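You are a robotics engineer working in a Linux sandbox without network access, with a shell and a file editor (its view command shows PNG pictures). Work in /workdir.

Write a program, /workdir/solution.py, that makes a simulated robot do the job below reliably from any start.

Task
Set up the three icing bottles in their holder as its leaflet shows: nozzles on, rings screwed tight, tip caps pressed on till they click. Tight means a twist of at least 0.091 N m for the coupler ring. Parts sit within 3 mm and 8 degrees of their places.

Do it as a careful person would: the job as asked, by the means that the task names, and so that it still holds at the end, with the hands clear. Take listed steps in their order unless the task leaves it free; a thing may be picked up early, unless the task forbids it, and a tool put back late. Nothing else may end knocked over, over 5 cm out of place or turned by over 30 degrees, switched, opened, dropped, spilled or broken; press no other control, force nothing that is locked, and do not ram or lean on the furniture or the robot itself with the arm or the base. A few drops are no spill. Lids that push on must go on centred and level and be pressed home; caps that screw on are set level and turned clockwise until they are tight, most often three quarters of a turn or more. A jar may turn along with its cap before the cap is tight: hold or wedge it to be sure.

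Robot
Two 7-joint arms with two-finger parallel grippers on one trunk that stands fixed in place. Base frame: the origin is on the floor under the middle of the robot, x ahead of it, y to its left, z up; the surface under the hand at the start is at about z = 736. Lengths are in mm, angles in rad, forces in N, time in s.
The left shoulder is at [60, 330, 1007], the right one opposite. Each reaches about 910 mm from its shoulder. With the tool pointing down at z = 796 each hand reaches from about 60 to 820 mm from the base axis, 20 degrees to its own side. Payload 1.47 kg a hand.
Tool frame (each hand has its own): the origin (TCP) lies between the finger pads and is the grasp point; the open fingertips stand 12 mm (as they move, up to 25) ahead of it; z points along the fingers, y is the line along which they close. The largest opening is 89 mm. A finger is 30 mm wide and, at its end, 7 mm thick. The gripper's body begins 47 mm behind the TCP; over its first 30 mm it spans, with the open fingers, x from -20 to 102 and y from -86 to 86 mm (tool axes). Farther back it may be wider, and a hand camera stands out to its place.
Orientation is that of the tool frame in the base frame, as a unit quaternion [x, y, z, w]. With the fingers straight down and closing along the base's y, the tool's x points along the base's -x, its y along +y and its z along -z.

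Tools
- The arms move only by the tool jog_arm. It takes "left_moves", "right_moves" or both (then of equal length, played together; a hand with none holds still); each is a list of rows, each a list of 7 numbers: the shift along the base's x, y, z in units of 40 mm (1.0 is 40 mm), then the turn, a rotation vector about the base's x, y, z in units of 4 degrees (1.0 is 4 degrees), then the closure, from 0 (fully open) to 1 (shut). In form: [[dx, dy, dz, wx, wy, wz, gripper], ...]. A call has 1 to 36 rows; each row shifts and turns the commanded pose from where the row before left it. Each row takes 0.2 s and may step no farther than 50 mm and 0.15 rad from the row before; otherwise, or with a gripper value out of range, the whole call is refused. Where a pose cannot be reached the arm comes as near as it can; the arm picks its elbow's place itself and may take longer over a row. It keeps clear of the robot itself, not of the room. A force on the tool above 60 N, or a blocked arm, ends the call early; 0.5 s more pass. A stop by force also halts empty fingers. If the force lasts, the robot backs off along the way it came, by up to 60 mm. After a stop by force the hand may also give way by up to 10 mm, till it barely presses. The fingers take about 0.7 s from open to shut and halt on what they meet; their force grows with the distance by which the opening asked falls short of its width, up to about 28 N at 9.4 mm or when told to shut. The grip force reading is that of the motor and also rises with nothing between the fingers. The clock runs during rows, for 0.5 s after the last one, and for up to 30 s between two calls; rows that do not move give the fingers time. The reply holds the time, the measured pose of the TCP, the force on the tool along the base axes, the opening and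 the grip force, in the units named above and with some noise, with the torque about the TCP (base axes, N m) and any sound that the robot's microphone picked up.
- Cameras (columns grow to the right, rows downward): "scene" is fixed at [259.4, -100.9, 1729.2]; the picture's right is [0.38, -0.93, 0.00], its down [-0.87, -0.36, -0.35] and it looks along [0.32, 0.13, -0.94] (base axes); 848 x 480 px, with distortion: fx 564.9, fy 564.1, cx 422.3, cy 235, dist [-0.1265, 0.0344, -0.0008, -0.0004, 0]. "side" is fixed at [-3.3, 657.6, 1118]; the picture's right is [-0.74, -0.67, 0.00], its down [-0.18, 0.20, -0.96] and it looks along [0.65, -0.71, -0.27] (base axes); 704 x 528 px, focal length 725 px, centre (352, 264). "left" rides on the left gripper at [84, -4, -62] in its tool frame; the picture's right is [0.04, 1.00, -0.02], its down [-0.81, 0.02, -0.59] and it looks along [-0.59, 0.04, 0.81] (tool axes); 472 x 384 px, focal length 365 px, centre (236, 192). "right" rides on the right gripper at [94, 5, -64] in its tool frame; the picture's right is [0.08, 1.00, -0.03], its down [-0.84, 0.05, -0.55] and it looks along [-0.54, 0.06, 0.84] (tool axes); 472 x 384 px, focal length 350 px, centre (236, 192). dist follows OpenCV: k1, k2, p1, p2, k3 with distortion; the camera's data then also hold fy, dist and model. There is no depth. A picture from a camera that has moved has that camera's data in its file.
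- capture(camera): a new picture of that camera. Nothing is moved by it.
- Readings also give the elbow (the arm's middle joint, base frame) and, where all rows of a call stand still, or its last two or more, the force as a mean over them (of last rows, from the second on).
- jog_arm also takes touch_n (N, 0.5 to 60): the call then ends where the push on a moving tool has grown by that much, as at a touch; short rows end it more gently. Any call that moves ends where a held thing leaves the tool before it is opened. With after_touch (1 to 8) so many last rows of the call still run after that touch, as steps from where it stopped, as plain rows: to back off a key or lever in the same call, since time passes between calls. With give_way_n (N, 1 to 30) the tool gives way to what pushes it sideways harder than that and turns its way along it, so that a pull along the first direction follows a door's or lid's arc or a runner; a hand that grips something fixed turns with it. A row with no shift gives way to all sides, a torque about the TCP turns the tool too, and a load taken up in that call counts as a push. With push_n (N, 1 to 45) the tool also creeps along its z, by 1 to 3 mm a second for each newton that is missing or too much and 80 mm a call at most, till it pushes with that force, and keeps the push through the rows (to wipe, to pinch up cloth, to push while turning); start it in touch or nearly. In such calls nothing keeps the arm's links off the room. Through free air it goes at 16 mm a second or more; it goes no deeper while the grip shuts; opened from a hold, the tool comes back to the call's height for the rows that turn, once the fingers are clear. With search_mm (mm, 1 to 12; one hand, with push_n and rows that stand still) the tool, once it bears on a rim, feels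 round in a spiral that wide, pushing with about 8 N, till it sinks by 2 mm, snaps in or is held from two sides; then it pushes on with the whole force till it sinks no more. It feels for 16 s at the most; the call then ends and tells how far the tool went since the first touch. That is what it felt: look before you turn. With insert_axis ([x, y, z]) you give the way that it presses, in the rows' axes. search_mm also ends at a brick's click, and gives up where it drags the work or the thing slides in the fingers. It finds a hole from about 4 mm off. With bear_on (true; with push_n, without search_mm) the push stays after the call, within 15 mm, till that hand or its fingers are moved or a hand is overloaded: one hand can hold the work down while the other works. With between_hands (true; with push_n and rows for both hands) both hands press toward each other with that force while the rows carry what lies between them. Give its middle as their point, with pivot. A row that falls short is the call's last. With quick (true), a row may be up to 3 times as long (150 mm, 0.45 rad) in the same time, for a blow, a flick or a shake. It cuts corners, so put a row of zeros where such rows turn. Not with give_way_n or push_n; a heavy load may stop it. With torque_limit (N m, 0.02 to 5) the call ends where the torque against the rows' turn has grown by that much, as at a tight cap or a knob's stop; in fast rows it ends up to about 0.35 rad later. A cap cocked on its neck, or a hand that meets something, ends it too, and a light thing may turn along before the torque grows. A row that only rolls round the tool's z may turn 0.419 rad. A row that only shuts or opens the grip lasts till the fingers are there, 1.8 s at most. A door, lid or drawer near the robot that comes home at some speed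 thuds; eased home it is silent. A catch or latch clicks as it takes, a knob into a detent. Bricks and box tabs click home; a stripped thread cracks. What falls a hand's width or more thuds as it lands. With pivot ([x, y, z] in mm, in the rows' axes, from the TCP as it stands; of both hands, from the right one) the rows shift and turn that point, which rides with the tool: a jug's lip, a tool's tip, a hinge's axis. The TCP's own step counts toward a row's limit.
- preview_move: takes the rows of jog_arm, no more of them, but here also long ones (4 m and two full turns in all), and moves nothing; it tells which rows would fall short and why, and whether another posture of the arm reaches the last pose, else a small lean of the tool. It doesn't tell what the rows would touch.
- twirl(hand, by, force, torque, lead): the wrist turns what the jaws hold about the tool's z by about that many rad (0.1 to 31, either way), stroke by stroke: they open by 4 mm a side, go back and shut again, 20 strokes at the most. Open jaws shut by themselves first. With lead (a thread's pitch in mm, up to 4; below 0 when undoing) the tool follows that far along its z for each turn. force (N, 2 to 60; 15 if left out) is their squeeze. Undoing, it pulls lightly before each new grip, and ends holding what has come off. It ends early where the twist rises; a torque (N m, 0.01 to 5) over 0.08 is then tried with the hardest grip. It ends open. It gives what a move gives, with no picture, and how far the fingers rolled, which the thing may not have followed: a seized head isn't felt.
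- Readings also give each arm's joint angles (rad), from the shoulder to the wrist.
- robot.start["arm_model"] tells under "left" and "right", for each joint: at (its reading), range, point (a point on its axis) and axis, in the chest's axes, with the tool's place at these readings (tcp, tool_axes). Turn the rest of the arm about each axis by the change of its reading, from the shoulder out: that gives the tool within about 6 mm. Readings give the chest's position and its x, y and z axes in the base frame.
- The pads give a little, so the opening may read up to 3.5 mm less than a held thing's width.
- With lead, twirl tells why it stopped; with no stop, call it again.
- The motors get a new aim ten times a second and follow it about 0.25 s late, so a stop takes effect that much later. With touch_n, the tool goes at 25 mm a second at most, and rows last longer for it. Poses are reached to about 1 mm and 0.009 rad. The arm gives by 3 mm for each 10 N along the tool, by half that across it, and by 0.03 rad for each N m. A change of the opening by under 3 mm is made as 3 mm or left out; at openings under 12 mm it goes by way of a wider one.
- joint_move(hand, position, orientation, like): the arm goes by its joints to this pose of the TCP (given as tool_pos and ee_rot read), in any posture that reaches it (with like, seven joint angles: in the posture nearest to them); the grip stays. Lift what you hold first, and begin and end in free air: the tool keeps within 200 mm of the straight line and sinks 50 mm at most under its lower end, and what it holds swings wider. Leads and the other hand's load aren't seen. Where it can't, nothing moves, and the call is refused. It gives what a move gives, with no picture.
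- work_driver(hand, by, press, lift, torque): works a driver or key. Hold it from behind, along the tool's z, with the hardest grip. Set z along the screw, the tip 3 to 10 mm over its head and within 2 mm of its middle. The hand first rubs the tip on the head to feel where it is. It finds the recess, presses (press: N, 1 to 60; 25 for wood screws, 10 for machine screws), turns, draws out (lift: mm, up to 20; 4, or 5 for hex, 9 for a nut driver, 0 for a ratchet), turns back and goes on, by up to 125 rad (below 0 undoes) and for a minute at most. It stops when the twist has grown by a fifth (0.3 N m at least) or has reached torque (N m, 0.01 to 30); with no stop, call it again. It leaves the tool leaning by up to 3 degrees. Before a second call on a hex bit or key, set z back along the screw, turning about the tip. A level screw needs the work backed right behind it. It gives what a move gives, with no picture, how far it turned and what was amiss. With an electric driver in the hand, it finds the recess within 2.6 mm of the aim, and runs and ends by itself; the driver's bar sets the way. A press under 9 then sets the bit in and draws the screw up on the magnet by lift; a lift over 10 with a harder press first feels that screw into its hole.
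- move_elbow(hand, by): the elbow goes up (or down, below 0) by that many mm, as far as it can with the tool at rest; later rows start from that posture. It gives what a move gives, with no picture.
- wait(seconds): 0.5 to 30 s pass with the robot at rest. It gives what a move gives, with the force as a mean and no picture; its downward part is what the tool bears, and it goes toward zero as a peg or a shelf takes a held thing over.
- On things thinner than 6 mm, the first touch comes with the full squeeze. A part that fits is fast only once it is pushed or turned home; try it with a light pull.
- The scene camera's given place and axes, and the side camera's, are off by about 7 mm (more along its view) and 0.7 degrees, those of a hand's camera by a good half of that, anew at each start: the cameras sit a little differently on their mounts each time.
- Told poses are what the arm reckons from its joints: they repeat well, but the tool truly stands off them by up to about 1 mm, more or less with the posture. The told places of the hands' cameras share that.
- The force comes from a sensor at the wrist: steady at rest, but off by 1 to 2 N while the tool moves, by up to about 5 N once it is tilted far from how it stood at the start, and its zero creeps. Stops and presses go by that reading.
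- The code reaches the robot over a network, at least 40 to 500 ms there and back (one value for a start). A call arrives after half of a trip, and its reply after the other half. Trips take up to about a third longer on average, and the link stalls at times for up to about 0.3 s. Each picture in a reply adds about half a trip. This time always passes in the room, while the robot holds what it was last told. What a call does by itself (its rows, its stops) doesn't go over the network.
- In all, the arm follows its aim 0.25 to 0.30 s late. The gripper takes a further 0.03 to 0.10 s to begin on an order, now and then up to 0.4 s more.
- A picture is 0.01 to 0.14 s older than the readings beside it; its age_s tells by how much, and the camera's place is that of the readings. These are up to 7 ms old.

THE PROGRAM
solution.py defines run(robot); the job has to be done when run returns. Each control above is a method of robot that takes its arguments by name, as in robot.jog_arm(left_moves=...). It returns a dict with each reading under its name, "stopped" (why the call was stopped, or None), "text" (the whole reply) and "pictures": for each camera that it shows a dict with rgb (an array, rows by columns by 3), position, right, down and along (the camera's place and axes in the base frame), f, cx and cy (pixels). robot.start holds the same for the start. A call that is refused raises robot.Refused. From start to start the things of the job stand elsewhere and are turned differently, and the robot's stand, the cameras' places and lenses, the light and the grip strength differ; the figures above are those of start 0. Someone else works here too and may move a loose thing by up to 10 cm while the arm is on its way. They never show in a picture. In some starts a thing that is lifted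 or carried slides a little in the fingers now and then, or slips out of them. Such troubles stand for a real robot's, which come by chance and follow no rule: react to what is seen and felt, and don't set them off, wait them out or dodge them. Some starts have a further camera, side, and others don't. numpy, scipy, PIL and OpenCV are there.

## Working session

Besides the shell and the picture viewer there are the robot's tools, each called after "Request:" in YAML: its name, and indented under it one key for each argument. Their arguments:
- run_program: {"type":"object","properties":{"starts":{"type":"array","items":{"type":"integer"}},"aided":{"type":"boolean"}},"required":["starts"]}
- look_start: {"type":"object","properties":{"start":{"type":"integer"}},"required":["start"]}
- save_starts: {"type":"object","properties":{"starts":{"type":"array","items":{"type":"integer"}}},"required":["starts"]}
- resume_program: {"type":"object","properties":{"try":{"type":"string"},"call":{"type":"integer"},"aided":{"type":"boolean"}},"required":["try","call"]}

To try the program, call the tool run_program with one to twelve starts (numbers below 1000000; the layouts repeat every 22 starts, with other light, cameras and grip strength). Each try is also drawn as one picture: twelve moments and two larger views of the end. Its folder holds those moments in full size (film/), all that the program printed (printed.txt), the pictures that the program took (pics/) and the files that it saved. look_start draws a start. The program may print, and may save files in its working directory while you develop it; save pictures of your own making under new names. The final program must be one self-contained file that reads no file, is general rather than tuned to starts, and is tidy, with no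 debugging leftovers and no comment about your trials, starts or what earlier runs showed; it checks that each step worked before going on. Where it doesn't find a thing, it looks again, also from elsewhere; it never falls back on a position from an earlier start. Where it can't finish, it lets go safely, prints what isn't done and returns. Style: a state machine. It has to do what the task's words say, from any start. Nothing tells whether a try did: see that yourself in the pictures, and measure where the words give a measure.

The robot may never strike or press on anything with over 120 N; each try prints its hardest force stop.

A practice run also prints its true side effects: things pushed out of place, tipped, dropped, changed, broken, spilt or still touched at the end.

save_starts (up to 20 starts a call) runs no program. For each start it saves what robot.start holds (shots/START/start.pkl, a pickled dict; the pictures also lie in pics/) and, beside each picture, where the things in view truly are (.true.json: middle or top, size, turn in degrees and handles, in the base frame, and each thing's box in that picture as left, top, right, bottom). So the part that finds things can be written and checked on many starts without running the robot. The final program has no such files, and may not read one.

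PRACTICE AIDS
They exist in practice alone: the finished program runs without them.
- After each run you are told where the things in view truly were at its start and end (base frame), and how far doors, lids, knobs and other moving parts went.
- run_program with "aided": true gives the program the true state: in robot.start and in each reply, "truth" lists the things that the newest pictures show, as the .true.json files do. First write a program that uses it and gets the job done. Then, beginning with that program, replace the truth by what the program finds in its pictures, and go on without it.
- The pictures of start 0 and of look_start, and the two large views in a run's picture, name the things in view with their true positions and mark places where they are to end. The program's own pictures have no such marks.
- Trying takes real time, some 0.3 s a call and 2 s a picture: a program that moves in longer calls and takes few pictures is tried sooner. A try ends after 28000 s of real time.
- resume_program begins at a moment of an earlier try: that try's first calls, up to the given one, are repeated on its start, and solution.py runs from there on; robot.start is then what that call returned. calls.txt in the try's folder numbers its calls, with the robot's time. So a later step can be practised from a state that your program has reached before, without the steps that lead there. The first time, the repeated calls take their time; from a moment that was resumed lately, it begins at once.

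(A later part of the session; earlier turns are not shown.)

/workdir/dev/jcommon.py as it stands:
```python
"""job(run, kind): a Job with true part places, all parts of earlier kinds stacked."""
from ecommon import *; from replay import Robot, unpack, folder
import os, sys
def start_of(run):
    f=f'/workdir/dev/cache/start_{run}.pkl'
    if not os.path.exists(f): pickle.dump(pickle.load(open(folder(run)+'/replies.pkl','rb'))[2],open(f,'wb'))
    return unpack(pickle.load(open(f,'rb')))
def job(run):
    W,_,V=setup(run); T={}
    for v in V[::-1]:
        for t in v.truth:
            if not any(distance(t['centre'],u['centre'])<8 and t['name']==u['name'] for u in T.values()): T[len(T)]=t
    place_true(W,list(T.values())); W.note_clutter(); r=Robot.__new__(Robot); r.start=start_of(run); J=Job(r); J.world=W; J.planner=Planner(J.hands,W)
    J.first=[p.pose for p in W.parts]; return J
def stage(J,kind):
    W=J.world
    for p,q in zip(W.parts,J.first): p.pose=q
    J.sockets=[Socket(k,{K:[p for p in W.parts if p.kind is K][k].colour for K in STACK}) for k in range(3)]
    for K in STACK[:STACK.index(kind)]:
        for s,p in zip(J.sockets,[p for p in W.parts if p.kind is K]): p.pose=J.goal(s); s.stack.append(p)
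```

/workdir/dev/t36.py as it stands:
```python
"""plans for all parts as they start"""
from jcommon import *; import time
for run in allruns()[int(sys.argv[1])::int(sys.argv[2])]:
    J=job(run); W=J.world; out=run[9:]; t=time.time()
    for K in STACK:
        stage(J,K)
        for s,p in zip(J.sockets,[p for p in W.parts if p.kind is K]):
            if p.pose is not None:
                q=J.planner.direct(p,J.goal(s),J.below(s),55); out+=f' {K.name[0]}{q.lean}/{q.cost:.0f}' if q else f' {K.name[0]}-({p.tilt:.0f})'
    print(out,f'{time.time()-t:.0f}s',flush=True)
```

```bash
cd /workdir/dev && cat src/60_planner.py
```

```text
# ---------------------------------------------------------------------------------------------
# Planning
# ---------------------------------------------------------------------------------------------

LEANS = [0, *np.outer((12, 24, 35, 45, 55, 65, 78, 90, 95, 100, 110, 125, 140, 155), (1, -1)).flat, 180]
LEVEL = 100        # the greatest lean with which a part can still be set upright
STANDING, LYING, INVERTED = (0, -14, -26, -32), (90, 100, 112), (180,)  # the tilts at which a part may be put down
PLAY = 10          # by how much the open fingers are wider than a part
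FINGER_DEPTH = 62  # how far behind the fingertips a part may reach
OFF_RING = shift(z=-50)


class Space:
    """The room that one hand has, with its fingers at some opening and perhaps with a load in tool axes."""

    def __init__(self, hand, world, opening, load=None, but=(), margin=6):
        self.hand, self.chain, self.table, self.ground = hand, hand.chain, world.table, world.ground
        self.points = np.vstack([world.obstacles(but), hand.partner])
        self.boxes, self.nimble, self.margin = hand.boxes(opening), 2, margin
        if load is not None:
            self.boxes, self.nimble = np.insert(self.boxes, 0, [load.corners.min(0), load.corners.max(0)], axis=0), 3
        corners = np.array([cuboid(*box) for box in self.boxes])
        self.corners = np.hstack([corners, corners * [1, -1, 1]])

    def room(self, tool):
        """How far the fingers with their load stay from all that they don't pass over, and how far the rest stays."""
        lowest = (self.corners @ tool[2, :3]).min(1) + tool[2, 3]
        points = self.points[(self.points[:, 2] > lowest.min() - 30) & (norm(self.points - tool[:3, 3], axis=1) < 340)]
        local = apply(inv(tool), points)[:, None]
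        local[..., 1] = abs(local[..., 1])
        gaps = np.maximum(self.boxes[:, 0] - local, local - self.boxes[:, 1]).max(2)
        beside = points[:, 2] > lowest[:self.nimble].min() - 0.5
        return (gaps[beside, :self.nimble].min(initial=99),
                gaps[:, self.nimble:].min(initial=lowest[self.nimble:].min() - self.table))

    def arm_room(self, joints):
        """How far the forearm and wrist stay from everything."""
        elbow, wrist = self.chain.forward(joints[None])[2][0, [3, 5]]
        gaps = norm(self.points[::5, None] - np.linspace(elbow, wrist, 5), axis=2)
        return gaps.min(initial=wrist[2] - self.table) - 65

    def digs_in(self, tools):
        """Whether a corner of a finger would be in a board or in the holder."""
        tips = np.vstack([apply(tool, self.corners[self.nimble - 2]) for tool in tools])
        return (tips[:, 2].clip(self.table) < self.ground(tips)).any()

    def crowding(self, tools, joints):
        """The cost of passing through these poses."""
        too_close = apply(tools[0], self.corners)[..., 0].min() < self.chain.shoulder[0] + 70
        mishaps = sum(near(tools[0], mishap, 50, 30) for mishap in self.hand.mishaps)
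        if too_close or mishaps > 2 or self.digs_in(tools) or self.arm_room(joints) < 10:
            return np.inf
        finger_room = hand_room = np.inf
        for tool in sorted(tools, key=lambda tool: tool[2, 3]):
            finger_room, hand_room = np.minimum((finger_room, hand_room), self.room(tool))
            if finger_room < -1 or hand_room < self.margin:
                return np.inf
        knocks = sum(near(tools[0], knock, 100, 180) for knock in self.hand.knocks)
        return 3 * max(5 - finger_room, 0) ** 2 + 0.1 * max(22 - hand_room, 0) ** 2 + 12 * mishaps + 200 * knocks

    def postures(self, paths):
        """For each path of poses: the posture at its first pose, and the worst strain along it."""
        paths = np.array(paths)
        states = [self.chain.solve(paths[:, 0])]
        for k in range(1, paths.shape[1]):
            states.append(self.chain.follow(states[-1][0], paths[:, k], 6))
        return states[0][0], np.max([self.chain.strain(*state) for state in states], axis=0)

    def best(self, paths, extra=0.0, bound=np.inf):
        """The cost and number of the cheapest path, or the bound and None."""
        joints, costs = self.postures(paths)
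        costs, chosen = costs + extra, None
        for k in np.argsort(costs):
            if costs[k] >= bound:
                break
            cost = costs[k] + self.crowding(paths[k], joints[k])
            if cost < bound:
                bound, chosen = cost, k
        return bound, chosen

    def straight(self, start, joints, goal):
        """The posture at the end of a straight move, or None if the way is not free."""
        change = difference(start, goal)
        count = int(max(norm(change[:3]) / 20, norm(change[3:]) / 8)) + 1
        for k in range(1, count + 1):
            tool = moved(start, change * k / count, start[:3, 3])
            posture, miss = self.chain.follow(joints[None], tool[None], 5)
            if self.chain.strain(posture, miss)[0] == np.inf or min(self.room(tool)) < 3:
                return None
            joints = posture[0]
        return joints

    def way_up(self, start, joints, height):
        """A pose at this height over the table that a straight move reaches, and its posture."""
        rise = self.table + height - start[2, 3]
        if rise < 5:
            return start, joints
        for pull in (0, 60, 130):
            goal = shift(*unit((self.chain.shoulder - start[:3, 3])[:2]) * pull, rise) @ start
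            posture = self.straight(start, joints, goal)
            if posture is not None:
                return goal, posture
        return start, joints

    def sweep(self, first, last):
        """The postures by which the joints can go from the first to the last, or None if the way is not free."""
        postures = np.linspace(first, last, 2 * int(abs(last - first).max() / 0.15) + 9)
        tools = self.chain.forward(postures)[0]
        margins = np.minimum(*(norm(tools[:, :3, 3] - tools[end, :3, 3], axis=1) for end in (0, -1))).clip(0, 75) / 3
        for tool, joints, margin in zip(tools[1:], postures[1:], margins[1:]):
            if min(*self.room(shift(z=-margin) @ tool), self.arm_room(joints)) < margin / 2:
                return None
        bulge = distance(tools[len(tools) // 2, :3, 3], tools[[0, -1], :3, 3].mean(0))
        sag = tools[[0, -1], 2, 3].min() - tools[:, 2, 3].min()
        return np.linspace(first, last, 2 + int(max(bulge / 140, sag / 30) ** 0.5))[1:]

    def travel(self, goal):
        """Takes the hand to the goal, over whatever is in the way."""
        hand = self.hand
        hand.aim = goal
        if near(hand.tool, goal, 100, 30) and self.straight(hand.tool, hand.joints, goal) is not None:
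            return hand.move(goal)
        posture = self.chain.solve(goal[None])[0][0]
        for height in (160, 210, 260, 320, 390):
            top, first = self.way_up(hand.tool, hand.joints, height)
            legs = self.sweep(first, self.way_up(goal, posture, height)[1])
            if legs is not None:
                if top[2, 3] > hand.tool[2, 3]:
                    hand.move(top)
                for joints in legs:
                    hand.swing(joints)
                return hand.move(goal)
        raise Setback(f"the {hand.side} hand has no free way")


def within_pad(points):
    """How far within a finger's pad the points lie. They are given in tool axes, from the fingertip."""
    return np.min([15 - abs(points[..., 0]), -points[..., 2], 34 + points[..., 2]], axis=0)


def grasp(part, lean, aside=0.0):
    """The tool's pose in the part's frame for a grip across its y, or None if the fingers can't get at it."""
    kind, scale, tool = part.kind, part.size[0], pointing(0, lean)
    low, high = np.multiply(kind.band, scale)
    tips = lattice([-20, 0, low - 14], [20, 0, high + 12], 0.8)
    corners = tips[:, None] + apply(tool, rectangle(14.5, (kind.width + PLAY) / 2 + 7))
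    over_ground = apply(part.pose, corners)[..., 2].min(1) - part.corners[:, 2].min()
    depths = tips @ tool[:3, 2] - (part.solid.corners @ tool[:3, 2]).min() * scale
    line = (np.outer(np.linspace(low, high, 6), UP) - tips[:, None]) @ tool[:3, :3]
    inside = within_pad(line).clip(-1, 4.5).mean(1)
    neat = corners[..., 2].min(1) >= kind.lowest * scale
    if kind.flange:
        flange = lattice([-kind.flange, 0, 1.1], [kind.flange, 0, 1.1], 2) * scale
        neat &= within_pad((flange - tips[:, None]) @ tool[:3, :3]).max(1) < -2.2
    usable = (neat | (abs(lean) > LEVEL)) & (over_ground > 2.3) & (depths < FINGER_DEPTH) & (inside > 1.5)
    if not usable.any():
        return None
    scores = inside - 0.08 * abs(line[..., 0].mean(1) - aside) + 0.02 * line[..., 2].mean(1)
    scores += 2 * np.minimum(over_ground, 3.5) + 2 * neat
    return shift(*tips[usable][scores[usable].argmax()]) @ tool @ shift(z=-fingertip(kind.width * scale))


def approach(part, tool):
    """The poses from which the hand looks at a part, looks again, grips it and to which it lifts it."""
    ahead = apply(inv(tool), part.corners)[:, 2].min()
    return [tool @ shift(z=min(ahead - 65, -70)), tool @ shift(z=-18), tool, shift(z=45) @ tool]


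def delivery(load, goal):
    """The poses from which the hand looks at a load's goal, looks again, and in which it sets the load there."""
    tool = goal @ inv(load.pose)
    above = shift(z=load.kind.depth * load.size[0] + 9) @ tool
    high = shift(z=40 * load.kind.square) @ above @ shift(z=-40 - angle_between(tool[:3, 2], -UP) / 2)
    return [high, above, tool]


def spins(part, pose):
    """The poses in which a part looks the same as in this one. The first has its y level."""
    level = bearing(pose[2, :3])
    angles = range(0, 360, 90) if part.kind.square else level + np.arange(0, 360, 12)
    return [pose @ turn(z=angle) for angle in angles]


@dataclass
class Plan:
    cost: float
    hand: Hand
    part: Part
    lean: float
    hold: np.ndarray             # the part's pose in tool axes
    stopover: np.ndarray = None  # where it is to be put down, if it can't go to its place in one grip
    narrowing: float = 0.0       # how much less than usual the fingers open to get at it
    view: View = None            # the last picture of it in the fingers
    setbacks: int = 0

    @property
    def load(self):
        return self.part.at(self.hold)

    @property
    def opening(self):
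        return self.part.kind.width * self.part.size[0] + PLAY + 3 * (self.part.kind is NOZZLE_KIND)

    @property
    def tips(self):
        """The corners of the fingertips in the part's frame."""
        return apply(inv(self.hold), [[side, 0, fingertip(self.opening)] for side in (-15, 15)])

    @property
    def leaves_foot_free(self):
        return self.tips[:, 2].min() > self.part.kind.lowest * self.part.size[0] - 4

    @property
    def urgency(self):
        """Easy plans go first, since they make room for the others. But a hand that leans needs free neighbours."""
        return abs(self.lean) - self.cost


class Planner:
    """Chooses the hand and the grip that bring a part to its place."""

    def __init__(self, hands, world):
        self.hands, self.world = hands, world

    def pick(self, hand, part, lean, bound=np.inf):
        """The cheapest way for the hand to take up the part with this lean against its axis."""
        plan, pose = Plan(bound, hand, part, lean, np.eye(4)), part.pose
        tools, extra = [], []
        for aside in (0, -8, 8) if lean == 0 and not part.kind.square else (0,):
            for spun in spins(part, pose):
                steep = (spun @ pointing(0, lean))[2, 2] < -0.4
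                level = abs(spun[2, 1]) < 0.15 + 0.3 * abs(spun[2, 2])
                grip = grasp(part.at(spun), lean, aside) if steep and level else None
                if grip is not None:
                    tools.append(spun @ grip)
                    extra.append(2 * abs(aside) + 0.3 * angle_between(tools[-1][:3, 2], -UP) + 30 * abs(spun[2, 1]))
        if not tools:
            return None
        paths = [approach(part, tool) for tool in tools]
        across = max(-pose[1, 3] * np.sign(hand.chain.shoulder[1]), 0)
        hidden = self.world.hidden_shares(part, [(path[0] @ hand.lens)[:3, 3] for path in paths])
        best = None
        for narrowing, risk in ((0, 0), (PLAY / 2, 50)):
            if risk < bound:
                space = Space(hand, self.world, plan.opening - narrowing, but=[part])
                bound, chosen = space.best(paths, extra + 40 * hidden + 0.1 * across + risk, bound)
                if chosen is not None:
                    best = replace(plan, cost=bound, hold=inv(tools[chosen]) @ pose, narrowing=narrowing)
        return best

    def place(self, plan, goals, but=(), bound=np.inf):
        """The cost of setting the load down at the best of the goals, and that goal."""
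        space = Space(plan.hand, self.world, plan.opening, but=[plan.part, *but])
        cost, chosen = space.best([delivery(plan.load, goal) for goal in goals], 0.3 * abs(plan.lean), bound)
        return cost, None if chosen is None else goals[chosen]

    def direct(self, part, goal, but, flattest):
        """A plan to bring the part to the goal in one grip that leans no more than this."""
        best, bound = None, np.inf
        nearer_first = sorted(self.hands, key=lambda hand: -hand.chain.shoulder[1] * part.foot[1])
        for lean, hand in itertools.product(LEANS, nearer_first):
            if abs(lean) > flattest or 0.3 * abs(lean) >= bound:
                break
            plan = self.pick(hand, part, lean, bound - 0.3 * abs(lean))
            if plan:
                cost, reached = self.place(plan, spins(part, goal), but, bound - plan.cost)
                if reached is not None:
                    best, bound = replace(plan, cost=plan.cost + cost), plan.cost + cost
        return best

    def stopovers(self, part, hand, tilt):
        """Poses on free parts of the table. Unless it is to stand, the part's top points half towards the shoulder."""
        poses, yaws = [], (-75, -60, -45, 45, 60, 75) if tilt in LYING else range(-60, 61, 20)
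        for place in self.world.free_places(hand.chain.shoulder, but=[part]):
            inward = bearing(hand.chain.shoulder - place)
            poses += [part.resting(place, turn(z=inward + yaw) @ turn(y=tilt) @ turn(z=spin)).pose
                      for yaw in yaws for spin in (0, 180)]
        return poses

    def indirect(self, part):
        """A plan to put the part down where it is easier to take: standing if that can be, else lying."""
        picks = [self.pick(hand, part, lean) for hand in self.hands for lean in LEANS]
        return self.set_aside(list(filter(None, picks)), [STANDING, LYING])

    def set_aside(self, plans, attitudes):
        """The best of the plans, continued by putting the part on the table in the first attitude that can be had."""
        for tilts in attitudes:
            continued = [self.put_down(plan, tilt) for plan in plans for tilt in tilts]
            if any(continued):
                return min(filter(None, continued), key=lambda plan: plan.cost)
        return None

    def put_down(self, plan, tilt):
        """The plan, continued by putting the part on the table at this tilt."""
        gripped = turn(z=-bearing(plan.hold[1, :3]) + 90)
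        goals = [pose @ gripped for pose in self.stopovers(plan.part, plan.hand, tilt)]
        goals = [goal for goal in goals if (goal @ inv(plan.hold))[2, 2] < -0.15]
        drop = max([0] + [self.world.table - apply(goal, plan.tips)[:, 2].min() for goal in goals])
        slant = abs(wrap(tilt, 90))
        if not goals or drop > 7 or (slant > 10 and plan.part.kind.square):
            return None
        lean = angle_between((goals[0] @ inv(plan.hold))[:3, 2], -UP)
        cost, goal = self.place(replace(plan, lean=lean), [shift(z=drop) @ goal for goal in goals])
        return None if goal is None else replace(plan, cost=plan.cost + cost + 5 * drop + 0.6 * slant, stopover=goal)

    def strokes(self, ring, but):
        """The hand, first pose and angle of the longest clockwise stroke that can be made on a ring."""
        best = (0, None, None, 0)
        for lean, hand in itertools.product((0, 12, 22, 32, 42), self.hands):
            space = Space(hand, self.world, ring.kind.width * ring.size[0] + PLAY, but=but)
            tool = pointing(0, lean)
            height = max(2 - lean / 4.5, -6) + (tool[:3, :3] @ [15, 0, -24])[2]
            azimuths = bearing(ring.foot - hand.chain.shoulder) + np.arange(160, -161, -10)
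            tools = [shift(*ring.foot) @ shift(z=height) @ turn(z=azimuth) @ tool for azimuth in azimuths]
            paths = [[tool, shift(z=-5) @ tool, tool @ OFF_RING] for tool in tools]
            joints, strain = space.postures(paths)
            run = 0
            for k, path in enumerate(paths):
                run = run + 1 if strain[k] < np.inf and space.crowding(path[:2], joints[k]) < 30 else 0
                worth = min(10 * (run - 1), 320) * (1 - lean / 70) - 0.01 * distance(ring.foot, hand.chain.shoulder)
                if run > 3 and worth > best[0]:
                    best = worth, hand, tools[k - run + 1], 10 * (run - 1)
            if best[3] >= 200 and hand is self.hands[-1]:
                break
        return best[1:]

    def poke(self, part):
        """The hand and the path by which its shut fingertips come to stand on the part's top."""
        top = shift(*part.foot[:2], part.corners[:, 2].max())
        angles = np.array(list(itertools.product(range(0, 360, 15), (0, 15, 30, 45))))
        tools = [top @ pointing(azimuth, lean) @ shift(15 * (lean > 0), 0, -fingertip(0)) for azimuth, lean in angles]
        return self.touch(part, [[shift(z=25) @ tool @ shift(z=-30), tool] for tool in tools], angles[:, 1])

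    def shove(self, part):
        """The hand and the path by which its shut fingers go down beside a part and sweep it to a better place."""
        ground, space = part.corners[:, 2].min(), Space(self.hands[0], self.world, 0)
        walls = cKDTree(space.points[space.points[:, 2] > ground + 3, :2])
        paths, extra = [], []
        in_the_open = itertools.product(range(-40, 41, 20), (0, 18, 36), (0, 180), (4, 12), [56])
        between_bottles = itertools.product([0], (-40, -48, -56), (90, 270), [6], (56, 42, 28))
        sweeps = [*in_the_open, *between_bottles]
        for way in unit(lathe([(1, 0)], 24) @ self.world.holder.pose[:3, :3].T):
            rooms = walls.query(part.middle[:2] + np.outer(range(0, 51, 10), way[:2]))[0]
            if rooms.min() < min(rooms[0] - 3, part.solid.radius) or not self.world.is_open(part.middle + 70 * way):
                continue
            reach = min(distance((part.middle + 50 * way)[:2], hand.chain.shoulder[:2]) for hand in self.hands)
            unhandy = max(70 - rooms[-1], 0) + 0.5 * max(abs(reach - 500), 100)
            for side, lean, roll, height, length in sweeps:
                tool = turn(*way * side) @ pointing(bearing(-way), lean) @ turn(z=roll) @ shift(z=-fingertip(0))
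                tips = np.vstack([finger.corners for finger in fingers(FINGER, tool, 0)])
                back = ((part.corners - part.middle) @ way).min() - (tips @ way).max() - 6
                tool = shift(*np.append(part.middle[:2], ground + height - tips[:, 2].min()) + back * way) @ tool
                stations = [shift(*share * length * way) @ tool for share in (0, 0.5, 1)]
                paths.append([shift(z=20) @ tool @ shift(z=-30)] + stations)
                extra.append(0.3 * (abs(lean) + abs(side)) + height + unhandy + 2 * (56 - length))
        return self.touch(part, paths, extra, (6, 3))

    def touch(self, part, paths, extra, margins=(6,)):
        """The hand and the best of these paths for its shut fingers, with the first margin that can be kept."""
        for margin in margins:
            options = [(*Space(hand, self.world, 0, but=[part], margin=margin).best(paths, extra), hand)
                       for hand in self.hands if paths]
            _, chosen, hand = min(options, key=lambda option: option[0], default=(0, None, None))
            if chosen is not None:
                return hand, paths[chosen]
        raise Setback(f"no hand can get at the {part}")

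    def viewpoint(self, hand, target, direction, spin, ranges, height):
        """The cost and pose in which the hand, at least so high, looks at the target about along the direction."""
        outward = unit((target - hand.chain.shoulder) * [1, 1, 0])
        space, paths, extra = Space(hand, self.world, WIDEST), [], []
        for lean, roll, length in itertools.product(range(0, 41, 8), range(-165, 181, 15), ranges):
            along = apply(turn(*np.cross(outward, UP) * lean), direction)
            upright = pointing(bearing(outward) + roll) @ hand.lens
            camera = turn(*swing(upright[:3, 2], along)) @ upright
            camera[:3, 3] = target - along * length
            tool = camera @ inv(hand.lens)
            if apply(tool, space.corners)[..., 2].min() > space.table + height:
                paths.append([tool, shift(20, 0, -15) @ tool])
                extra.append(lean + 0.2 * abs(roll - spin) + 0.3 * (length - ranges[0]))
        cost, chosen = space.best(paths, extra) if paths else (np.inf, None)
        return cost, None if chosen is None else paths[chosen][0]
```

```bash
cd /workdir/dev && cat src/70_job.py | head -420
```

```text
# ---------------------------------------------------------------------------------------------
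# The job
# ---------------------------------------------------------------------------------------------

STACK = (BOTTLE_KIND, NOZZLE_KIND, RING_KIND, CAP_KIND)
SNUG, TIGHT, FIRM = 0.08, 0.12, 0.18  # twists in N m: at which to slow down, which is enough, and at which to stop
PITCH = 3.2
PRESSES = (12, 20, 28, 36, 45, 45)
ON_FOOT = freedom((4, 4, 1.5), (0, 0, 4))
SLIDING = freedom((4, 4, 0), (0, 0, 4))


class Stage(IntEnum):
    BOTTLE = 0
    NOZZLE = 1
    RING = 2
    SCREW = 3
    CAP = 4
    CLICK = 5
    DONE = 6


@dataclass(eq=False)
class Socket:
    """One place in the holder: what belongs there, and how far it has got."""
    number: int
    colours: dict
    stack: list = field(default_factory=list)
    stage: Stage = Stage.BOTTLE
    turned: float = 0.0
    inspected: bool = False
    setbacks: Counter = field(default_factory=Counter)

    def __str__(self):
        lack = ("is not in the holder", "has no nozzle", "has no ring", "has a loose ring", "has no cap",
                "has a cap that has not clicked", "is complete")
        return f"the {self.colours[BOTTLE_KIND]} bottle {lack[self.stage]}"

    @property
    def flattest(self):
        """How far a hand may lean here. Nearly level hands see little, so they are the last resort."""
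        return 55 if self.setbacks[self.stage] < 5 else LEVEL

    def pop(self):
        self.stage = (Stage.BOTTLE, Stage.NOZZLE, Stage.RING, Stage.CAP)[len(self.stack) - 1]
        return self.stack.pop()


class Job:
    """The state machine. Each state is a method that returns the next state, or None at the end."""

    def __init__(self, robot):
        self.robot = robot
        self.hands = [Hand(robot, side) for side in ("left", "right")]
        self.hand = self.hands[0]      # the hand at work; the other one is at its rest
        self.scene = Camera()
        self.lookout = None            # the hand that takes the overviews, if the scene camera is of no use
        self.world = self.planner = self.dots = None
        self.sockets, self.socket = [], None
        self.plan, self.holding, self.stuck = None, False, None
        self.clues = []                # the places at which parts were lost
        self.holder_lost = self.searched_again = False
        self.setbacks = 0

    def run(self):
        state = self.overview
        while state:
            try:
                state = state()
            except TROUBLES as setback:
                print(f"{state.__name__}: {setback}")
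                self.setbacks += 1
                if self.socket:
                    self.socket.setbacks[self.socket.stage] += 1
                hopeful = self.setbacks < (40 if self.sockets else 5) and len(self.hand.knocks) < 3
                state = self.recover if self.world and hopeful else self.finish

    # ----- states: getting to know the table

    def overview(self):
        """Finds the holder and the leaflet with the scene camera, or else with the camera of a hand."""
        for hand in self.hands:
            hand.grip(WIDEST)
        for self.lookout in (None, *self.hands):
            for hand in self.hands:
                hand.swing_to(hand.rest)
            chart = TableMap(self.wide_view(), USUAL_TABLE)
            (holder_score, holder), (paper_score, paper) = chart.find_holder(), chart.find_leaflet()
            if holder_score > 0.4 and paper_score > 0.25:
                self.world = World(holder, replace(paper, solid=LEAFLET))
                self.world.take_in(chart)
                self.planner = Planner(self.hands, self.world)
                return self.calibrate
        raise Setback("the holder or the leaflet was not found")

    def calibrate(self):
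        """Each hand learns how its camera sits from its own fingers and from three views of the holder."""
        world, holders = self.world, []
        for hand in self.hands[::-1]:
            target = apply(world.holder.frame, [0, 0, DOTS[0, 2]])
            views = [self.view_of(target, self.slant(hand, target, outward, sideways), [hand], spin, (length, 330))
                     for outward, sideways, spin, length in ((5, -25, -45, 280), (25, 0, 0, 230), (5, 25, 45, 280))]
            guess = holders[0] if holders else track(world.holder, views, ON_FOOT, reach=30)[1]
            holder = fit_camera(guess, views)
            if min(support(holder, [view]) for view in views) < 0.45 or not near(holder.pose, guess.pose, 25, 3):
                hand.camera.mount = np.eye(4)
                raise Setback("the holder is not where the overview showed it")
            bare = world.chart.points[world.chart.depth(world.chart.bare) > 30]
            colours = np.vstack([view.colours(bare[view.shows(bare, view.screens)]) for view in views])
            hand.camera.table = np.median(tint(colours), axis=0)
            holders.append(holder)
        halfway = moved(holder.pose, difference(holder.pose, holders[0].pose) / 2, holder.foot)
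        world.holder = Thing(HOLDER, halfway, (holder.size + holders[0].size) / 2)
        self.dots = dot_colours(holder, views)
        if not self.lookout:
            fit(world.holder, [world.chart.view], freedom(mount=(8, 0.7)), (14, 12, 9, 6, 4, 3, 2))
        chart = TableMap(world.chart.view, world.table)
        world.leaflet.pose = (chart.find_leaflet()[1] or world.leaflet).pose
        world.take_in(chart)
        return self.read

    def read(self):
        """Reads from the leaflet which bottle, nozzle and cap belong to each of the holder's dots."""
        world = self.world
        sheet = world.leaflet.pose @ SHEET
        for sideways, downward in ((0, 0.3), (0.5, 0.6), (-0.5, 0.6)):
            direction = unit(sheet[:3, :3] @ [sideways, 0, -1] - downward * UP)
            view = self.view_of(apply(sheet, [-22, 105, 0]), direction, self.hands, 150, (270, 320, 380))
            legend = read_leaflet(world.leaflet, view)
            if legend:
                legend[RING_KIND] = ("white",) * 3
                columns = [legend[HOLDER].index(dot) for dot in self.dots]
                self.sockets = [Socket(number, {kind: legend[kind][column] for kind in STACK})
                                for number, column in enumerate(columns)]
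                plainest_first = (BOTTLE_KIND, CAP_KIND, RING_KIND, NOZZLE_KIND)
                world.parts = [Part(kind.solids[colour], None, world.holder.size, kind, colour)
                               for kind in plainest_first for colour in sorted(legend[kind])]
                return self.search
        raise Setback("the leaflet could not be read")

    def search(self):
        """Finds the parts whose place is unknown: where they were lost, where an overview hints, and then all over."""
        world = self.world
        all_over = lattice([400, -550], [800, 550], 220)
        for places, thorough in ((self.clues, False), (self.hinted_places(), False), (self.clues, True),
                                 (self.hinted_places(), True), (all_over, False)):
            for place in places:
                centre = np.append(place[:2], world.table)
                with suppress(NoView):
                    views = self.stereo(centre + 15 * UP, 60 * thorough)
                    world.fit_boards(views)
                    for part in self.missing():
                        likely = world.likely_places(part, views, centre, 220, anywhere=places is all_over)
                        world.search(part, views, likely, thorough)
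                if not self.missing():
                    break
            if not self.missing():
                break
        for part in self.missing():
            print(f"search: the {part} was not found")
            part.searches = 0
        self.clues = []
        world.note_clutter()
        return self.choose

    def study(self):
        """Looks closely, from three sides, at a part that may not stand upright."""
        part = self.doubtful()[0]
        hand = min(self.hands, key=lambda hand: distance(part.middle, hand.chain.shoulder))
        outward, views = bearing(part.middle - hand.chain.shoulder), []
        for spin in np.sort(wrap(bearing(-part.axis) - outward + np.array([0, 120, 240]))):
            direction = apply(turn(z=outward + spin) @ turn(y=40), -UP)
            ranges = np.array([170, 210, 260]) + 1.5 * part.solid.radius
            with suppress(NoView):
                views.append(self.view_of(part.middle, direction, [hand], spin, ranges, height=50))
        views = [view for view in views if view.shows(part.corners, self.world.blockers([part])).mean() > 0.5]
        place = np.append(part.middle[:2], self.world.ground(part.middle[None]))
        if len(views) > 1 and not any(self.world.search(part, views, [place], thorough) for thorough in (False, True)):
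            part.phantoms += (part.middle,)
            self.forget(part)
            raise Setback(f"the {part} is not where it seemed to be")
        part.doubtful = False
        return self.choose

    def relocate(self):
        """Finds the holder again after it has been moved."""
        world = self.world
        self.park()
        chart = TableMap(self.wide_view(), world.table)
        world.move_holder(chart.find_holder(world.holder)[1] or world.holder, self.stacked())
        views = self.stereo(world.holder.middle)
        score, holder = track(world.holder, views, SLIDING, world.blockers([world.holder]), reach=25)
        if score < 0.4:
            raise Setback("the holder was not found again")
        world.move_holder(holder, self.stacked())
        world.take_in(chart)
        self.holder_lost = False
        return self.choose

    # ----- states: bringing a part to its place

    def choose(self):
        """Takes the leaflet's steps in their order, and within a step the part that is best done now."""
        self.socket = None
        if self.holder_lost:
            return self.relocate
        if self.missing() or self.doubtful():
            return self.search if self.missing() else self.study
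        due = [socket for socket in self.sockets if socket.stage < Stage.DONE and socket.setbacks[socket.stage] < 12]
        for socket in due:
            if socket.stage in (Stage.SCREW, Stage.CLICK):
                self.socket = socket
                return self.screw if socket.stage == Stage.SCREW else self.click
        pairs = [(socket, part) for socket in due for part in self.world.located(but=self.stacked())
                 if part.kind is STACK[len(socket.stack)] and part.colour == socket.colours[part.kind]]
        if not pairs:
            return self.inspect
        pairs = [(socket, part) for socket, part in pairs if socket.stage == min(other.stage for other, _ in pairs)]
        plans = self.plans_for([(socket, part) for socket, part in pairs if part.attempts < 3])
        if not plans:
            self.socket, self.stuck = pairs[0]
            return self.nudge
        self.socket, self.plan = max(plans, key=lambda pair: pair[1].urgency)
        return self.take

    def nudge(self):
        """Pushes a part that can't be gripped as it lies a little way over the table."""
        part = self.stuck
        part.attempts = 0
        try:
            hand, (above, beside, _, end) = self.planner.shove(part)
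            self.use(hand).grip(0)
            Space(hand, self.world, 0).travel(above)
        finally:
            self.forget(part)
        if hand.feel(beside, 4, beside[:3, 2]) or hand.feel(end, 4):
            raise Setback(f"the {part} could not be pushed aside")
        self.socket.setbacks[self.socket.stage] += 1
        hand.move(beside)
        hand.move(above)
        return self.choose

    def take(self):
        """Looks at the part twice on the way down, grips it and lifts it."""
        plan, part = self.plan, self.plan.part
        part.attempts += 1
        hand = self.use(plan.hand)
        hand.grip(plan.opening - plan.narrowing)
        Space(hand, self.world, plan.opening).travel(approach(part, part.pose @ inv(plan.hold))[0])
        ways = freedom((4, 4, 2), (8, 8, 0)) if 6 < part.tilt < 45 else ON_FOOT
        for number in (1, 2):
            score, found = track(part, [hand.look()], ways, self.world.blockers([part]), reach=8 if number == 1 else 2)
            if score < 0.3 * part.clarity or distance(found.middle, part.middle) > 6:
                self.forget(part)
                raise Setback(f"the {part} is not where it was")
            part.pose = found.pose
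            goal = approach(part, part.pose @ inv(plan.hold))[number]
            if hand.feel(goal, 5, goal[:3, 2]):
                if number == 1 or distance(hand.tool[:3, 3], goal[:3, 3]) > 3:
                    self.forget(part)
                    raise Setback(f"the fingers met something on their way to the {part}")
                hand.rise(2.5)
        hand.grip(0)
        if not self.grips(part):
            self.forget(part)
            raise Setback(f"the fingers closed to {hand.opening:.0f} mm, which is not the width of the {part}")
        self.holding = True
        plan.hold, plan.view = shift(*(inv(hand.tool) @ goal)[:3, 3] * [1, 0, 1]) @ plan.hold, hand.look()
        if hand.rise(45) or not self.grips(part):
            raise Setback(f"the {part} did not come up")
        part.attempts = 0
        return self.put_on if plan.stopover is None else self.put_aside

    def put_aside(self):
        """Puts the held part on the table, to be taken again with another grip."""
        plan, hand = self.plan, self.hand
        with suppress(Setback):
            self.find_load(hand.look())
        stopover = self.planner.set_aside([plan], [STANDING, LYING, INVERTED])
        if stopover is None:
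            raise Setback(f"there is no place to put the {plan.part} down")
        tool = stopover.stopover @ inv(plan.hold)
        self.carry(shift(z=40) @ tool)
        hand.feel(shift(z=-50) @ tool, 4)
        self.let_go()
        plan.part.pose = stopover.stopover
        self.forget(plan.part)
        self.socket.setbacks[self.socket.stage] += 1
        hand.move(hand.tool @ shift(z=-40))
        hand.rise(70)
        return self.check if plan.setbacks and self.socket.stage == Stage.RING else self.choose

    def put_on(self):
        """Lines the held part up over its place by sight, and lowers it by touch. A cap is pressed on at once."""
        plan, hand, socket, part = self.plan, self.hand, self.socket, self.plan.part
        spin = self.hover()
        for number in range(3):
            view = hand.look()
            slid = self.find_load(view)
            self.find_base(socket, [view])
            if slid:
                spin = self.hover()
            _, above, seat = delivery(plan.load, self.goal(socket) @ spin)
            if number == 2 or near(hand.tool, above, 4, 3):
                break
            hand.move(above)
        hand.heard = ""
        self.lower(seat)
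        if part.kind is CAP_KIND:
            self.press()
        high, above, _ = delivery(plan.load, hand.tool @ plan.hold)
        self.let_go()
        self.note_seated()
        hand.move(above)
        hand.move(high)
        return self.check

    def check(self):
        """Makes sure that the socket's top part sits in its place. Looks again from elsewhere before it doubts that."""
        socket, part = self.socket, self.socket.stack[-1]
        length, angle = (8, 16) if socket.stage == Stage.SCREW else (4, 7)  # a loose ring may hang on the nozzle
        for again in (False, True):
            views = self.stereo(part.middle) if again else [self.hand.look()]
            if again:
                self.find_base(socket, views)
            score, found = track(part, views, freedom((3, 3, 1 + 3 * again), (4, 4, 3)), self.world.blockers([part]), 4)
            if score > 0.33 and distance(found.middle, part.middle) < length and found.tilt < angle:
                return self.choose
        socket.pop()
        if score > 0.5:
            part.pose = found.pose
        else:
            self.forget(part)
        raise Setback(f"the {part} does not sit in its place")

    # ----- states: making a part fast

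    def screw(self):
        """Turns the ring in quick strokes until it is snug, and then slowly until it is tight."""
        socket, ring = self.socket, self.socket.stack[-1]
        hand, first, sweep = self.planner.strokes(ring, socket.stack)
        if hand is None:
            raise Setback("no hand can turn the ring")
        first = shift(*-ring.foot) @ first
        opening = RING_KIND.width * self.world.scale + PLAY
        self.use(hand).grip(opening)
        Space(hand, self.world, opening).travel(shift(*ring.foot) @ first @ OFF_RING)
        self.find_base(socket, [hand.look()])
        if hand.feel(shift(*ring.foot) @ first, 5, first[:3, 2]):
            raise Setback("the fingers met something on their way to the ring")
        home = socket.stack[0].foot[2] + RING_KIND.home * self.world.scale
        snug = False
        for _ in range(40):
            angle, pace, limit = (min(sweep, 40), 2, FIRM) if snug else (min(sweep, 280), 8, SNUG)
            stopped, twist = self.stroke(angle, pace, limit)
            ring.pose = shift(z=home + max(5.6 - PITCH * socket.turned / 360, 0) - ring.foot[2]) @ ring.pose
            if snug and (stopped or twist > TIGHT):
                if socket.turned > 200 or socket.setbacks[Stage.SCREW] > 2:
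                    break
                self.stroke(-min(self.rolled(first), 120), 6, 2 * FIRM)
                raise Setback("the ring jammed before it was down")
            if socket.turned > 1500 + 300 * socket.setbacks[Stage.SCREW]:
                raise Setback("the ring turns on without getting tight")
            hand.grip(opening)
            snug, back = stopped, self.rolled(first)
            if not snug or sweep - back < 40:
                change = difference(hand.tool, shift(*ring.foot) @ turn(z=-back) @ first) + [0, 0, 0, 0, 0, back]
                count = int(abs(back) / 8) + 1
                hand.jog([change / count] * count)
        else:
            raise Setback("the ring turns too stiffly")
        hand.grip(opening)
        ring.pose = shift(z=home - ring.foot[2]) @ ring.pose
        socket.stage = Stage.CAP
        hand.move(shift(z=5) @ hand.tool @ OFF_RING)
        return self.check

    def click(self):
        """Presses the cap home with the shut fingertips."""
        socket, cap = self.socket, self.socket.stack[-1]
        hand, (above, tool) = self.planner.poke(cap)
        tool = shift(*-cap.foot) @ tool
        self.use(hand).grip(0)
        Space(hand, self.world, 0).travel(above)
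        self.find_base(socket, [hand.look()])
        hand.heard = ""
        if hand.feel(shift(*cap.foot) @ shift(z=-9) @ tool, 4):
            self.press()
        if not self.clicked():
            socket.setbacks[Stage.CLICK] += 2
            raise Setback(f"the {cap} did not click")
        socket.stage = Stage.DONE
        hand.move(above)
        return self.check

    # ----- states: when something has gone wrong, and the end

    def recover(self):
        """Gets the hand clear after a setback, and decides how to go on with what it holds."""
        hand, plan = self.hand, self.plan
        hand.mishaps.append(hand.aim)
        if not self.holding:
            if hand.closure == 1:
                hand.grip(hand.opening + PLAY)
                hand.jog(hand.steps([hand.tool @ shift(z=-30)], 20))
            hand.rise(np.clip(self.world.table + 190 - hand.tool[2, 3], 0, 70))
            return self.choose if self.sockets else self.overview
        plan.setbacks += 1
        plan.part.pose = hand.tool @ plan.hold
        hand.rise(np.clip(self.world.table + 150 - plan.part.foot[2], 0, 50))
        if hand.opening < 4:
            self.let_go()
            if distance(plan.part.foot[:2], self.goal(self.socket)[:2, 3]) < 10:
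                self.note_seated()
                return self.check
            self.forget(plan.part)
            return self.choose
        if plan.setbacks > 6:
            return self.finish
        if self.grips(plan.part) and plan.stopover is None and plan.setbacks < 2 and not self.holder_lost:
```

```bash
cd /workdir/dev && cat src/70_job.py | tail -n +421
```

```text
            return self.put_on
        if not self.grips(plan.part) and plan.setbacks == 1:
            plan.hold = inv(hand.tool) @ shift(z=-0.8 * plan.part.solid.middle[2]) @ hand.tool @ plan.hold
        return self.put_aside

    def inspect(self):
        """Looks once more for the parts that were given up, and over the finished bottles."""
        lost = [part for part in self.world.parts if part.pose is None]
        if lost and not self.searched_again:
            self.searched_again = True
            for part in lost:
                part.searches = 5
            return self.search
        for socket in self.sockets:
            if socket.stage == Stage.DONE and not socket.inspected:
                self.socket, socket.inspected = socket, True
                target = socket.stack[-1].middle
                self.view_of(target, self.slant(self.hand, target, 10, 35), self.hands, 70, (230, 280, 340))
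                return self.check
        return self.finish

    def finish(self):
        """Sets down what is still held, takes the hand away and tells how far the job has got."""
        try:
            if self.holding:
                self.hand.feel(shift(z=self.world.table - self.hand.tool[2, 3]) @ self.hand.tool, 4)
                self.let_go()
                self.hand.rise(90)
            if self.world:
                self.park()
        except TROUBLES as setback:
            print(f"finish: {setback}")
        undone = [str(socket) for socket in self.sockets if socket.stage != Stage.DONE]
        if undone or not self.sockets:
            print("Not done: " + ("; ".join(undone) or "no bottle has been set up") + ".")
        else:
            print("Done: the three bottles stand in the holder with their nozzles, tight rings and clicked caps.")

    # ----- what is known

    def stacked(self):
        return [part for socket in self.sockets for part in socket.stack]

    def missing(self):
        return [part for part in self.world.parts if part.pose is None and part.searches > 0]

    def doubtful(self):
        return [part for part in self.world.located() if part.doubtful]

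    def forget(self, part):
        self.clues.append(part.middle)
        part.pose, part.searches = None, part.searches - 1

    def below(self, socket):
        return socket.stack or [self.world.holder]

    def goal(self, socket):
        """The pose in which the socket's next part is to be set down."""
        if socket.stack:
            return socket.stack[0].pose @ shift(z=STACK[len(socket.stack)].seat * self.world.scale)
        return self.world.holder.pose @ shift(*SOCKETS[socket.number] * self.world.scale)

    def plans_for(self, pairs):
        """The sockets with plans for their parts. A part that reaches none in one grip is to be put down first."""
        plans = [(socket, self.planner.direct(part, self.goal(socket), self.below(socket), socket.flattest))
                 for socket, part in pairs]
        served = [plan.part for _, plan in plans if plan]
        plans += [(socket, self.planner.indirect(part)) for socket, part in pairs if part not in served]
        return [(socket, plan) for socket, plan in plans if plan]

    def note_seated(self):
        socket, part = self.socket, self.plan.part
        part.pose = self.goal(socket)
        socket.stack.append(part)
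        socket.stage = Stage.DONE if part.kind is CAP_KIND and self.clicked() else Stage(socket.stage + 1)
        socket.turned, socket.inspected = 0, False

    # ----- looking

    def wide_view(self):
        """A view of the whole table. Both hands are at their rest before and after it."""
        if self.lookout:
            self.lookout.swing_to(shift(430, 0, self.lookout.chain.shoulder[2] + 320) @ pointing(0, 48))
            view = self.lookout.look()
            self.lookout.swing_to(self.lookout.rest)
            return view
        view = View(self.scene, self.robot.capture(camera="scene")["pictures"]["scene"])
        view.screens += [hand.body().swollen(10) for hand in self.hands]
        return view

    @staticmethod
    def slant(hand, target, outward, sideways, around=0):
        return apply(turn(z=bearing(target - hand.chain.shoulder) + around) @ turn(x=sideways) @ turn(y=-outward), -UP)

    def view_of(self, target, direction, hands, spin, ranges, height=140):
        options = [(*self.planner.viewpoint(hand, target, direction, spin, ranges, height), hand) for hand in hands]
        _, pose, hand = min(options, key=lambda option: option[0] + 10 * (option[2] is not self.hand))
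        if pose is None:
            raise NoView("there is no pose to look from")
        Space(self.use(hand), self.world, hand.opening).travel(pose)
        hand.grip(WIDEST)
        return hand.look()

    def stereo(self, target, around=0):
        hand = min(self.hands, key=lambda hand: distance(target, hand.chain.shoulder) - 80 * (hand is self.hand))
        return [self.view_of(target, self.slant(hand, target, 8, sideways, around), [hand], 0, (310, 360, 420))
                for sideways in (24, -24)]

    def hinted_places(self):
        """Places around which a new overview shows something like the missing parts."""
        world = self.world
        self.park()
        view = self.wide_view()
        world.take_in(TableMap(view, world.table))
        visited = []
        for _ in range(8):
            hints = []
            for part in self.missing():
                places = world.likely_places(part, [view], world.holder.foot, 650)
                hints += [place for place in places if all(distance(place, centre) > 110 for centre in visited)][:1]
            if not hints:
                return
            group = max(([other for other in hints if distance(other, hint) < 150] for hint in hints), key=len)
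            visited.append((np.min(group, axis=0) + np.max(group, axis=0)) / 2)
            yield visited[-1]

    def find_load(self, view):
        """Notes how the held part sits in the fingers now. Tells whether it has slid."""
        plan = self.plan
        score, load = find_load(plan.load, plan.view, view)
        if not self.grips(plan.part) or score < 0.2:
            raise Setback(f"the {plan.part} no longer sits in the fingers as it did")
        slid, plan.hold, plan.view = not near(plan.hold, load.pose, 5, 4), load.pose, view
        view.screens.append(load.at(view.tool @ load.pose).swollen(1))
        return slid

    def find_base(self, socket, views):
        """Notes exactly where the socket, or the bottle in it, stands now."""
        base = joined(self.below(socket))
        others = self.world.blockers(self.below(socket) + [self.plan.part] * self.holding)
        if all(view.outermost(base, view.lines(base, view.screens + others)[0]).sum() < 25 for view in views):
            return
        score, found = track(base, views, ON_FOOT, others)
        if score < 0.33:
            self.holder_lost = True
            raise Setback("the holder is not where it was")
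        found.pose[2, 3] = base.foot[2]
        if socket.stack:
            for part in socket.stack:
                part.pose = found.pose @ inv(base.pose) @ part.pose
        else:
            self.world.move_holder(found, self.stacked())

    # ----- moving

    def use(self, hand):
        if hand is not self.hand:
            self.park()
            self.hand = hand
        return hand

    def park(self):
        if not near(self.hand.tool, self.hand.rest, 10, 10):
            Space(self.hand, self.world, self.hand.opening).travel(self.hand.rest)

    def carry(self, goal):
        Space(self.hand, self.world, self.hand.opening, self.plan.load, [self.plan.part]).travel(goal)

    def hover(self):
        """Carries the held part to where its place can be seen. Gives how the part will be turned there."""
        plan, place = self.plan, self.goal(self.socket)
        goal = self.planner.place(plan, spins(plan.part, place), self.below(self.socket))[1]
        if goal is None or not plan.leaves_foot_free:
            raise Setback(f"the {plan.part} can't reach its place in this grip")
        self.carry(delivery(plan.load, goal)[0])
        return inv(place) @ goal

    def lower(self, seat):
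        """Lowers the held part into its seat. Where it comes to stand on a rim, it tries a little to each side."""
        hand, part = self.hand, self.plan.part
        for number in range(9):
            offset = apply(turn(z=137.5 * number), [(1.5 + 0.7 * part.kind.square) * number ** 0.35, 0, -12])
            touched = hand.feel(shift(*offset) @ seat, 4)
            short = hand.tool[2, 3] - seat[2, 3]
            if not touched or not self.grips(part):
                break
            if part.kind is RING_KIND and 2.8 < short < part.kind.slack:
                self.wiggle(short - 1)
            if short < part.kind.slack:
                return
            hand.rise(4)
        raise Setback(f"the {part} did not go into its seat ({short:+.0f} mm)")

    def wiggle(self, depth):
        """Lowers the held ring by so much while twisting it to and fro, so that it slides past the nozzle's flange."""
        hand, axis = self.hand, (self.hand.tool @ self.plan.hold)[:3, 3]
        goals = [moved(hand.tool, np.array([0, 0, -depth * k / 10, 0, 0, 10 * np.sin(k * np.pi / 2)]), axis)
                 for k in range(1, 11)]
        hand.jog(hand.steps(goals, 4) + [STILL], touch_n=5)

    def grips(self, part):
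        """Whether the fingers are shut on something as wide as the part."""
        by_flange = part.kind.flange and abs(self.plan.lean) > LEVEL
        wider = self.hand.opening - part.kind.width * self.world.scale
        return self.hand.closure == 1 and -4.5 < wider < (7 if by_flange else 2.5)

    def let_go(self):
        self.holding = False
        self.hand.grip(self.plan.opening)

    def rolled(self, start):
        """By how many degrees the hand stands turned clockwise from the start."""
        return (20 - difference(start, self.hand.tool)[5]) % 360 - 20

    def stroke(self, angle, pace, limit):
        """Grips the ring and turns it clockwise. Tells whether the twist reached the limit, and by how much it grew."""
        hand = self.hand
        hand.grip(0)
        if not self.grips(self.socket.stack[-1]):
            raise Setback("the ring is not between the fingers")
        start, twist, count = hand.tool, hand.twist, int(abs(angle) / pace) + 1
        stop = hand.jog([np.array([0, 0, -PITCH / 360, 0, 0, -1]) * angle / count] * count, torque_limit=limit)
        self.socket.turned += self.rolled(start) if angle > 0 else angle
        if stop and "torque" not in stop:
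            raise Setback(stop)
        return bool(stop), hand.twist - twist

    def clicked(self):
        return "snap" in self.hand.heard or "click" in self.hand.heard

    def press(self):
        """Pushes straight down, harder and harder, until a click is heard. Then it eases off."""
        hand = self.hand
        start, light = hand.tool, max(hand.push + 2, 1)
        aim = give = np.zeros(3)  # how far aside the hand aims, against the way that the arm gives for each newton
        for force in PRESSES:
            stopped, aim = hand.bear_down(force, -give * force - aim), -give * force
            drift = difference(start, hand.tool)[:3] * [1, 1, 0]
            if stopped:
                aim = drift
            else:
                give = (drift - aim) / force
            if self.clicked() or not near(start, hand.tool, 9, 5):
                break
        if not stopped:
            hand.bear_down(light, -aim)


def run(robot):
    Job(robot).run()
```

```bash
cd /workdir/dev && cat t42.py | head -40; cat state.py | head -50; (timeout 400 python3 t36.py 0 4 | tail -8)
```

```text
from jcommon import *
np.set_printoptions(precision=0,suppress=True,linewidth=200)
runs=sorted(os.path.basename(f)[6:-4] for f in glob.glob('cache/start_*.pkl'))
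rng=np.random.default_rng(8); J=job(runs[rng.integers(len(runs))]); W=J.world; stage(J,CAP_KIND); part=[p for p in W.parts if p.kind is CAP_KIND][0]
part.pose=part.resting(apply(W.holder.frame,[42,7,34.8]),np.eye(4)).pose; ground=part.corners[:,2].min(); print(W.holder.foot,W.scale)
for sgn in (1,-1):
  way=sgn*W.holder.pose[:3,1]; hand=J.hands[int(way[1]<0)]; S=Space(hand,W,0,but=[part]); print('way',sgn,hand.side)
  for lean,roll,height in itertools.product((40,48,56,64),(90,270),(4,)):
    tool=pointing(bearing(-way),lean)@turn(z=roll)@shift(z=-fingertip(0)); tips=np.vstack([f.corners for f in fingers(FINGER,tool,0)])
    back=((part.corners-part.middle)@way).min()-(tips@way).max()-6
    tool=shift(*np.append(part.middle[:2],ground+height-tips[:,2].min())+back*way)@tool
    loc=apply(inv(tool),S.points)[:,None]; loc[...,1]=abs(loc[...,1]); g=np.maximum(S.boxes[:,0]-loc,loc-S.boxes[:,1]).max(2).min(0)
    print(lean,roll,height,'tip',round((apply(tool,[0,0,fingertip(0)])-part.middle)@way),g,S.postures([[tool]])[1])
"""state(run, n): the job's world and hands at a call, as objects of the current source (cached)."""
from replay import *; from common import *
import sol,os
def state(run,n):
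    f=f'/workdir/dev/cache/state_{run}_{n}.pkl'
    if not os.path.exists(f):
        m=replay(run,n,own=True,quiet=True); sys.modules['sol']=sol; J=m._JOB; W=J.world; ix=lambda p:W.parts.index(p)
        v=W.chart.view
        d=dict(holder=(W.holder.pose,W.holder.size),leaflet=W.leaflet.pose,boards=[(b.pose,b.size) for b in W.boards],clutter=W.clutter,og=W.open_ground,
          chart={k:x for k,x in W.chart.__dict__.items() if k!='view'},view={k:x for k,x in v.__dict__.items() if k in('tool','opening','focal','centre','told','image')},cam=(v.camera.mount,v.camera.table),
          parts=[(p.kind.name,p.colour,p.pose,p.size) for p in W.parts],sockets=[(s.number,[ix(p) for p in s.stack],int(s.stage),{k.name:c for k,c in s.colours.items()}) for s in J.sockets],
          socket=J.socket and J.socket.number,hands=[(h.reading,h.closure,h.mishaps,h.camera.mount,h.camera.table) for h in J.hands],hand=J.hands.index(J.hand),
          plan=J.plan and (J.hands.index(J.plan.hand),ix(J.plan.part),J.plan.lean,J.plan.hold,J.plan.stopover))
        pickle.dump(d,open(f,'wb'))
    d=pickle.load(open(f,'rb')); r=Robot.__new__(Robot); r.start=unpack(pickle.load(open(folder(run)+'/replies.pkl','rb'))[2]); J=sol.Job(r)
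    W=J.world=sol.World(sol.Thing(sol.HOLDER,*d['holder']),sol.Thing(sol.LEAFLET,d['leaflet'])); K={k.name:k for k in sol.STACK}
    W.boards=[sol.Thing(sol.BOARD,*b) for b in d['boards']]; W.clutter,W.open_ground=d['clutter'],d['og']
    W.chart=sol.TableMap.__new__(sol.TableMap); W.chart.__dict__.update(d['chart']); v=W.chart.view=sol.View.__new__(sol.View); v.__dict__.update(d['view']); v.camera=sol.Camera(*d['cam']); v.screens=[]
    W.parts=[sol.Part(K[k].solids[c],p,s,K[k],c) for k,c,p,s in d['parts']]
    J.sockets=[sol.Socket(k,{K[a]:b for a,b in col.items()},[W.parts[i] for i in st],sol.Stage(sg)) for k,st,sg,col in d['sockets']]
    J.socket=None if d['socket'] is None else J.sockets[d['socket']]
    for h,(h.reading,h.closure,h.mishaps,h.camera.mount,h.camera.table) in zip(J.hands,d['hands']): pass
    J.hand=J.hands[d['hand']]; J.planner=sol.Planner(J.hands,W)
    if d['plan']: h,p,*rest=d['plan']; J.plan=sol.Plan(0,J.hands[h],W.parts[p],*rest)
    return J
def viewer(J,run):
    R=[r for r in records(run) if not isinstance(r[2],str)]
    def view(n):
        c=R[n][1]['camera']
        if c=='scene': return sol.View(J.world.chart.view.camera,unpack(R[n][2])['pictures'][c])
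        h=J.hands[c=='right']; k=n
        while 'time_s' not in R[k][2] or c+'_tool_pos' not in R[k][2]: k-=1
        h.reading=R[k][2]; v=sol.View(h.camera,unpack(R[n][2])['pictures'][c],h.tool,h.opening); v.truth=R[n][2].get('truth'); return v
    view.shots=[(n,r[1]['camera']) for n,r in enumerate(R) if r[0]=='capture']
    return view
0 b0/1 b0/1 b0/1 n0/0 n0/1 n0/1 r0/0 r0/0 r0/0 c0/2 c0/1 c0/2 4s
5 b0/2 b0/1 b12/13 n0/0 n0/0 n12/9 r0/3 r0/0 r12/11 c0/0 c0/0 c12/11 6s
12 b12/12 b0/1 b24/21 n24/24 n0/6 n0/0 r24/20 r0/5 r0/0 c24/19 c12/10 c0/0 10s
17 b0/3 b0/1 b-45/48 n35/28 n0/2 n0/0 r0/8 r24/16 r0/0 c12/10 c24/17 c0/0 10s
26 b12/9 b0/0 b-35/31 n0/1 n0/0 n0/0 r0/3 r0/0 r0/0 c0/3 c-55/47 c-12/12 6s
```

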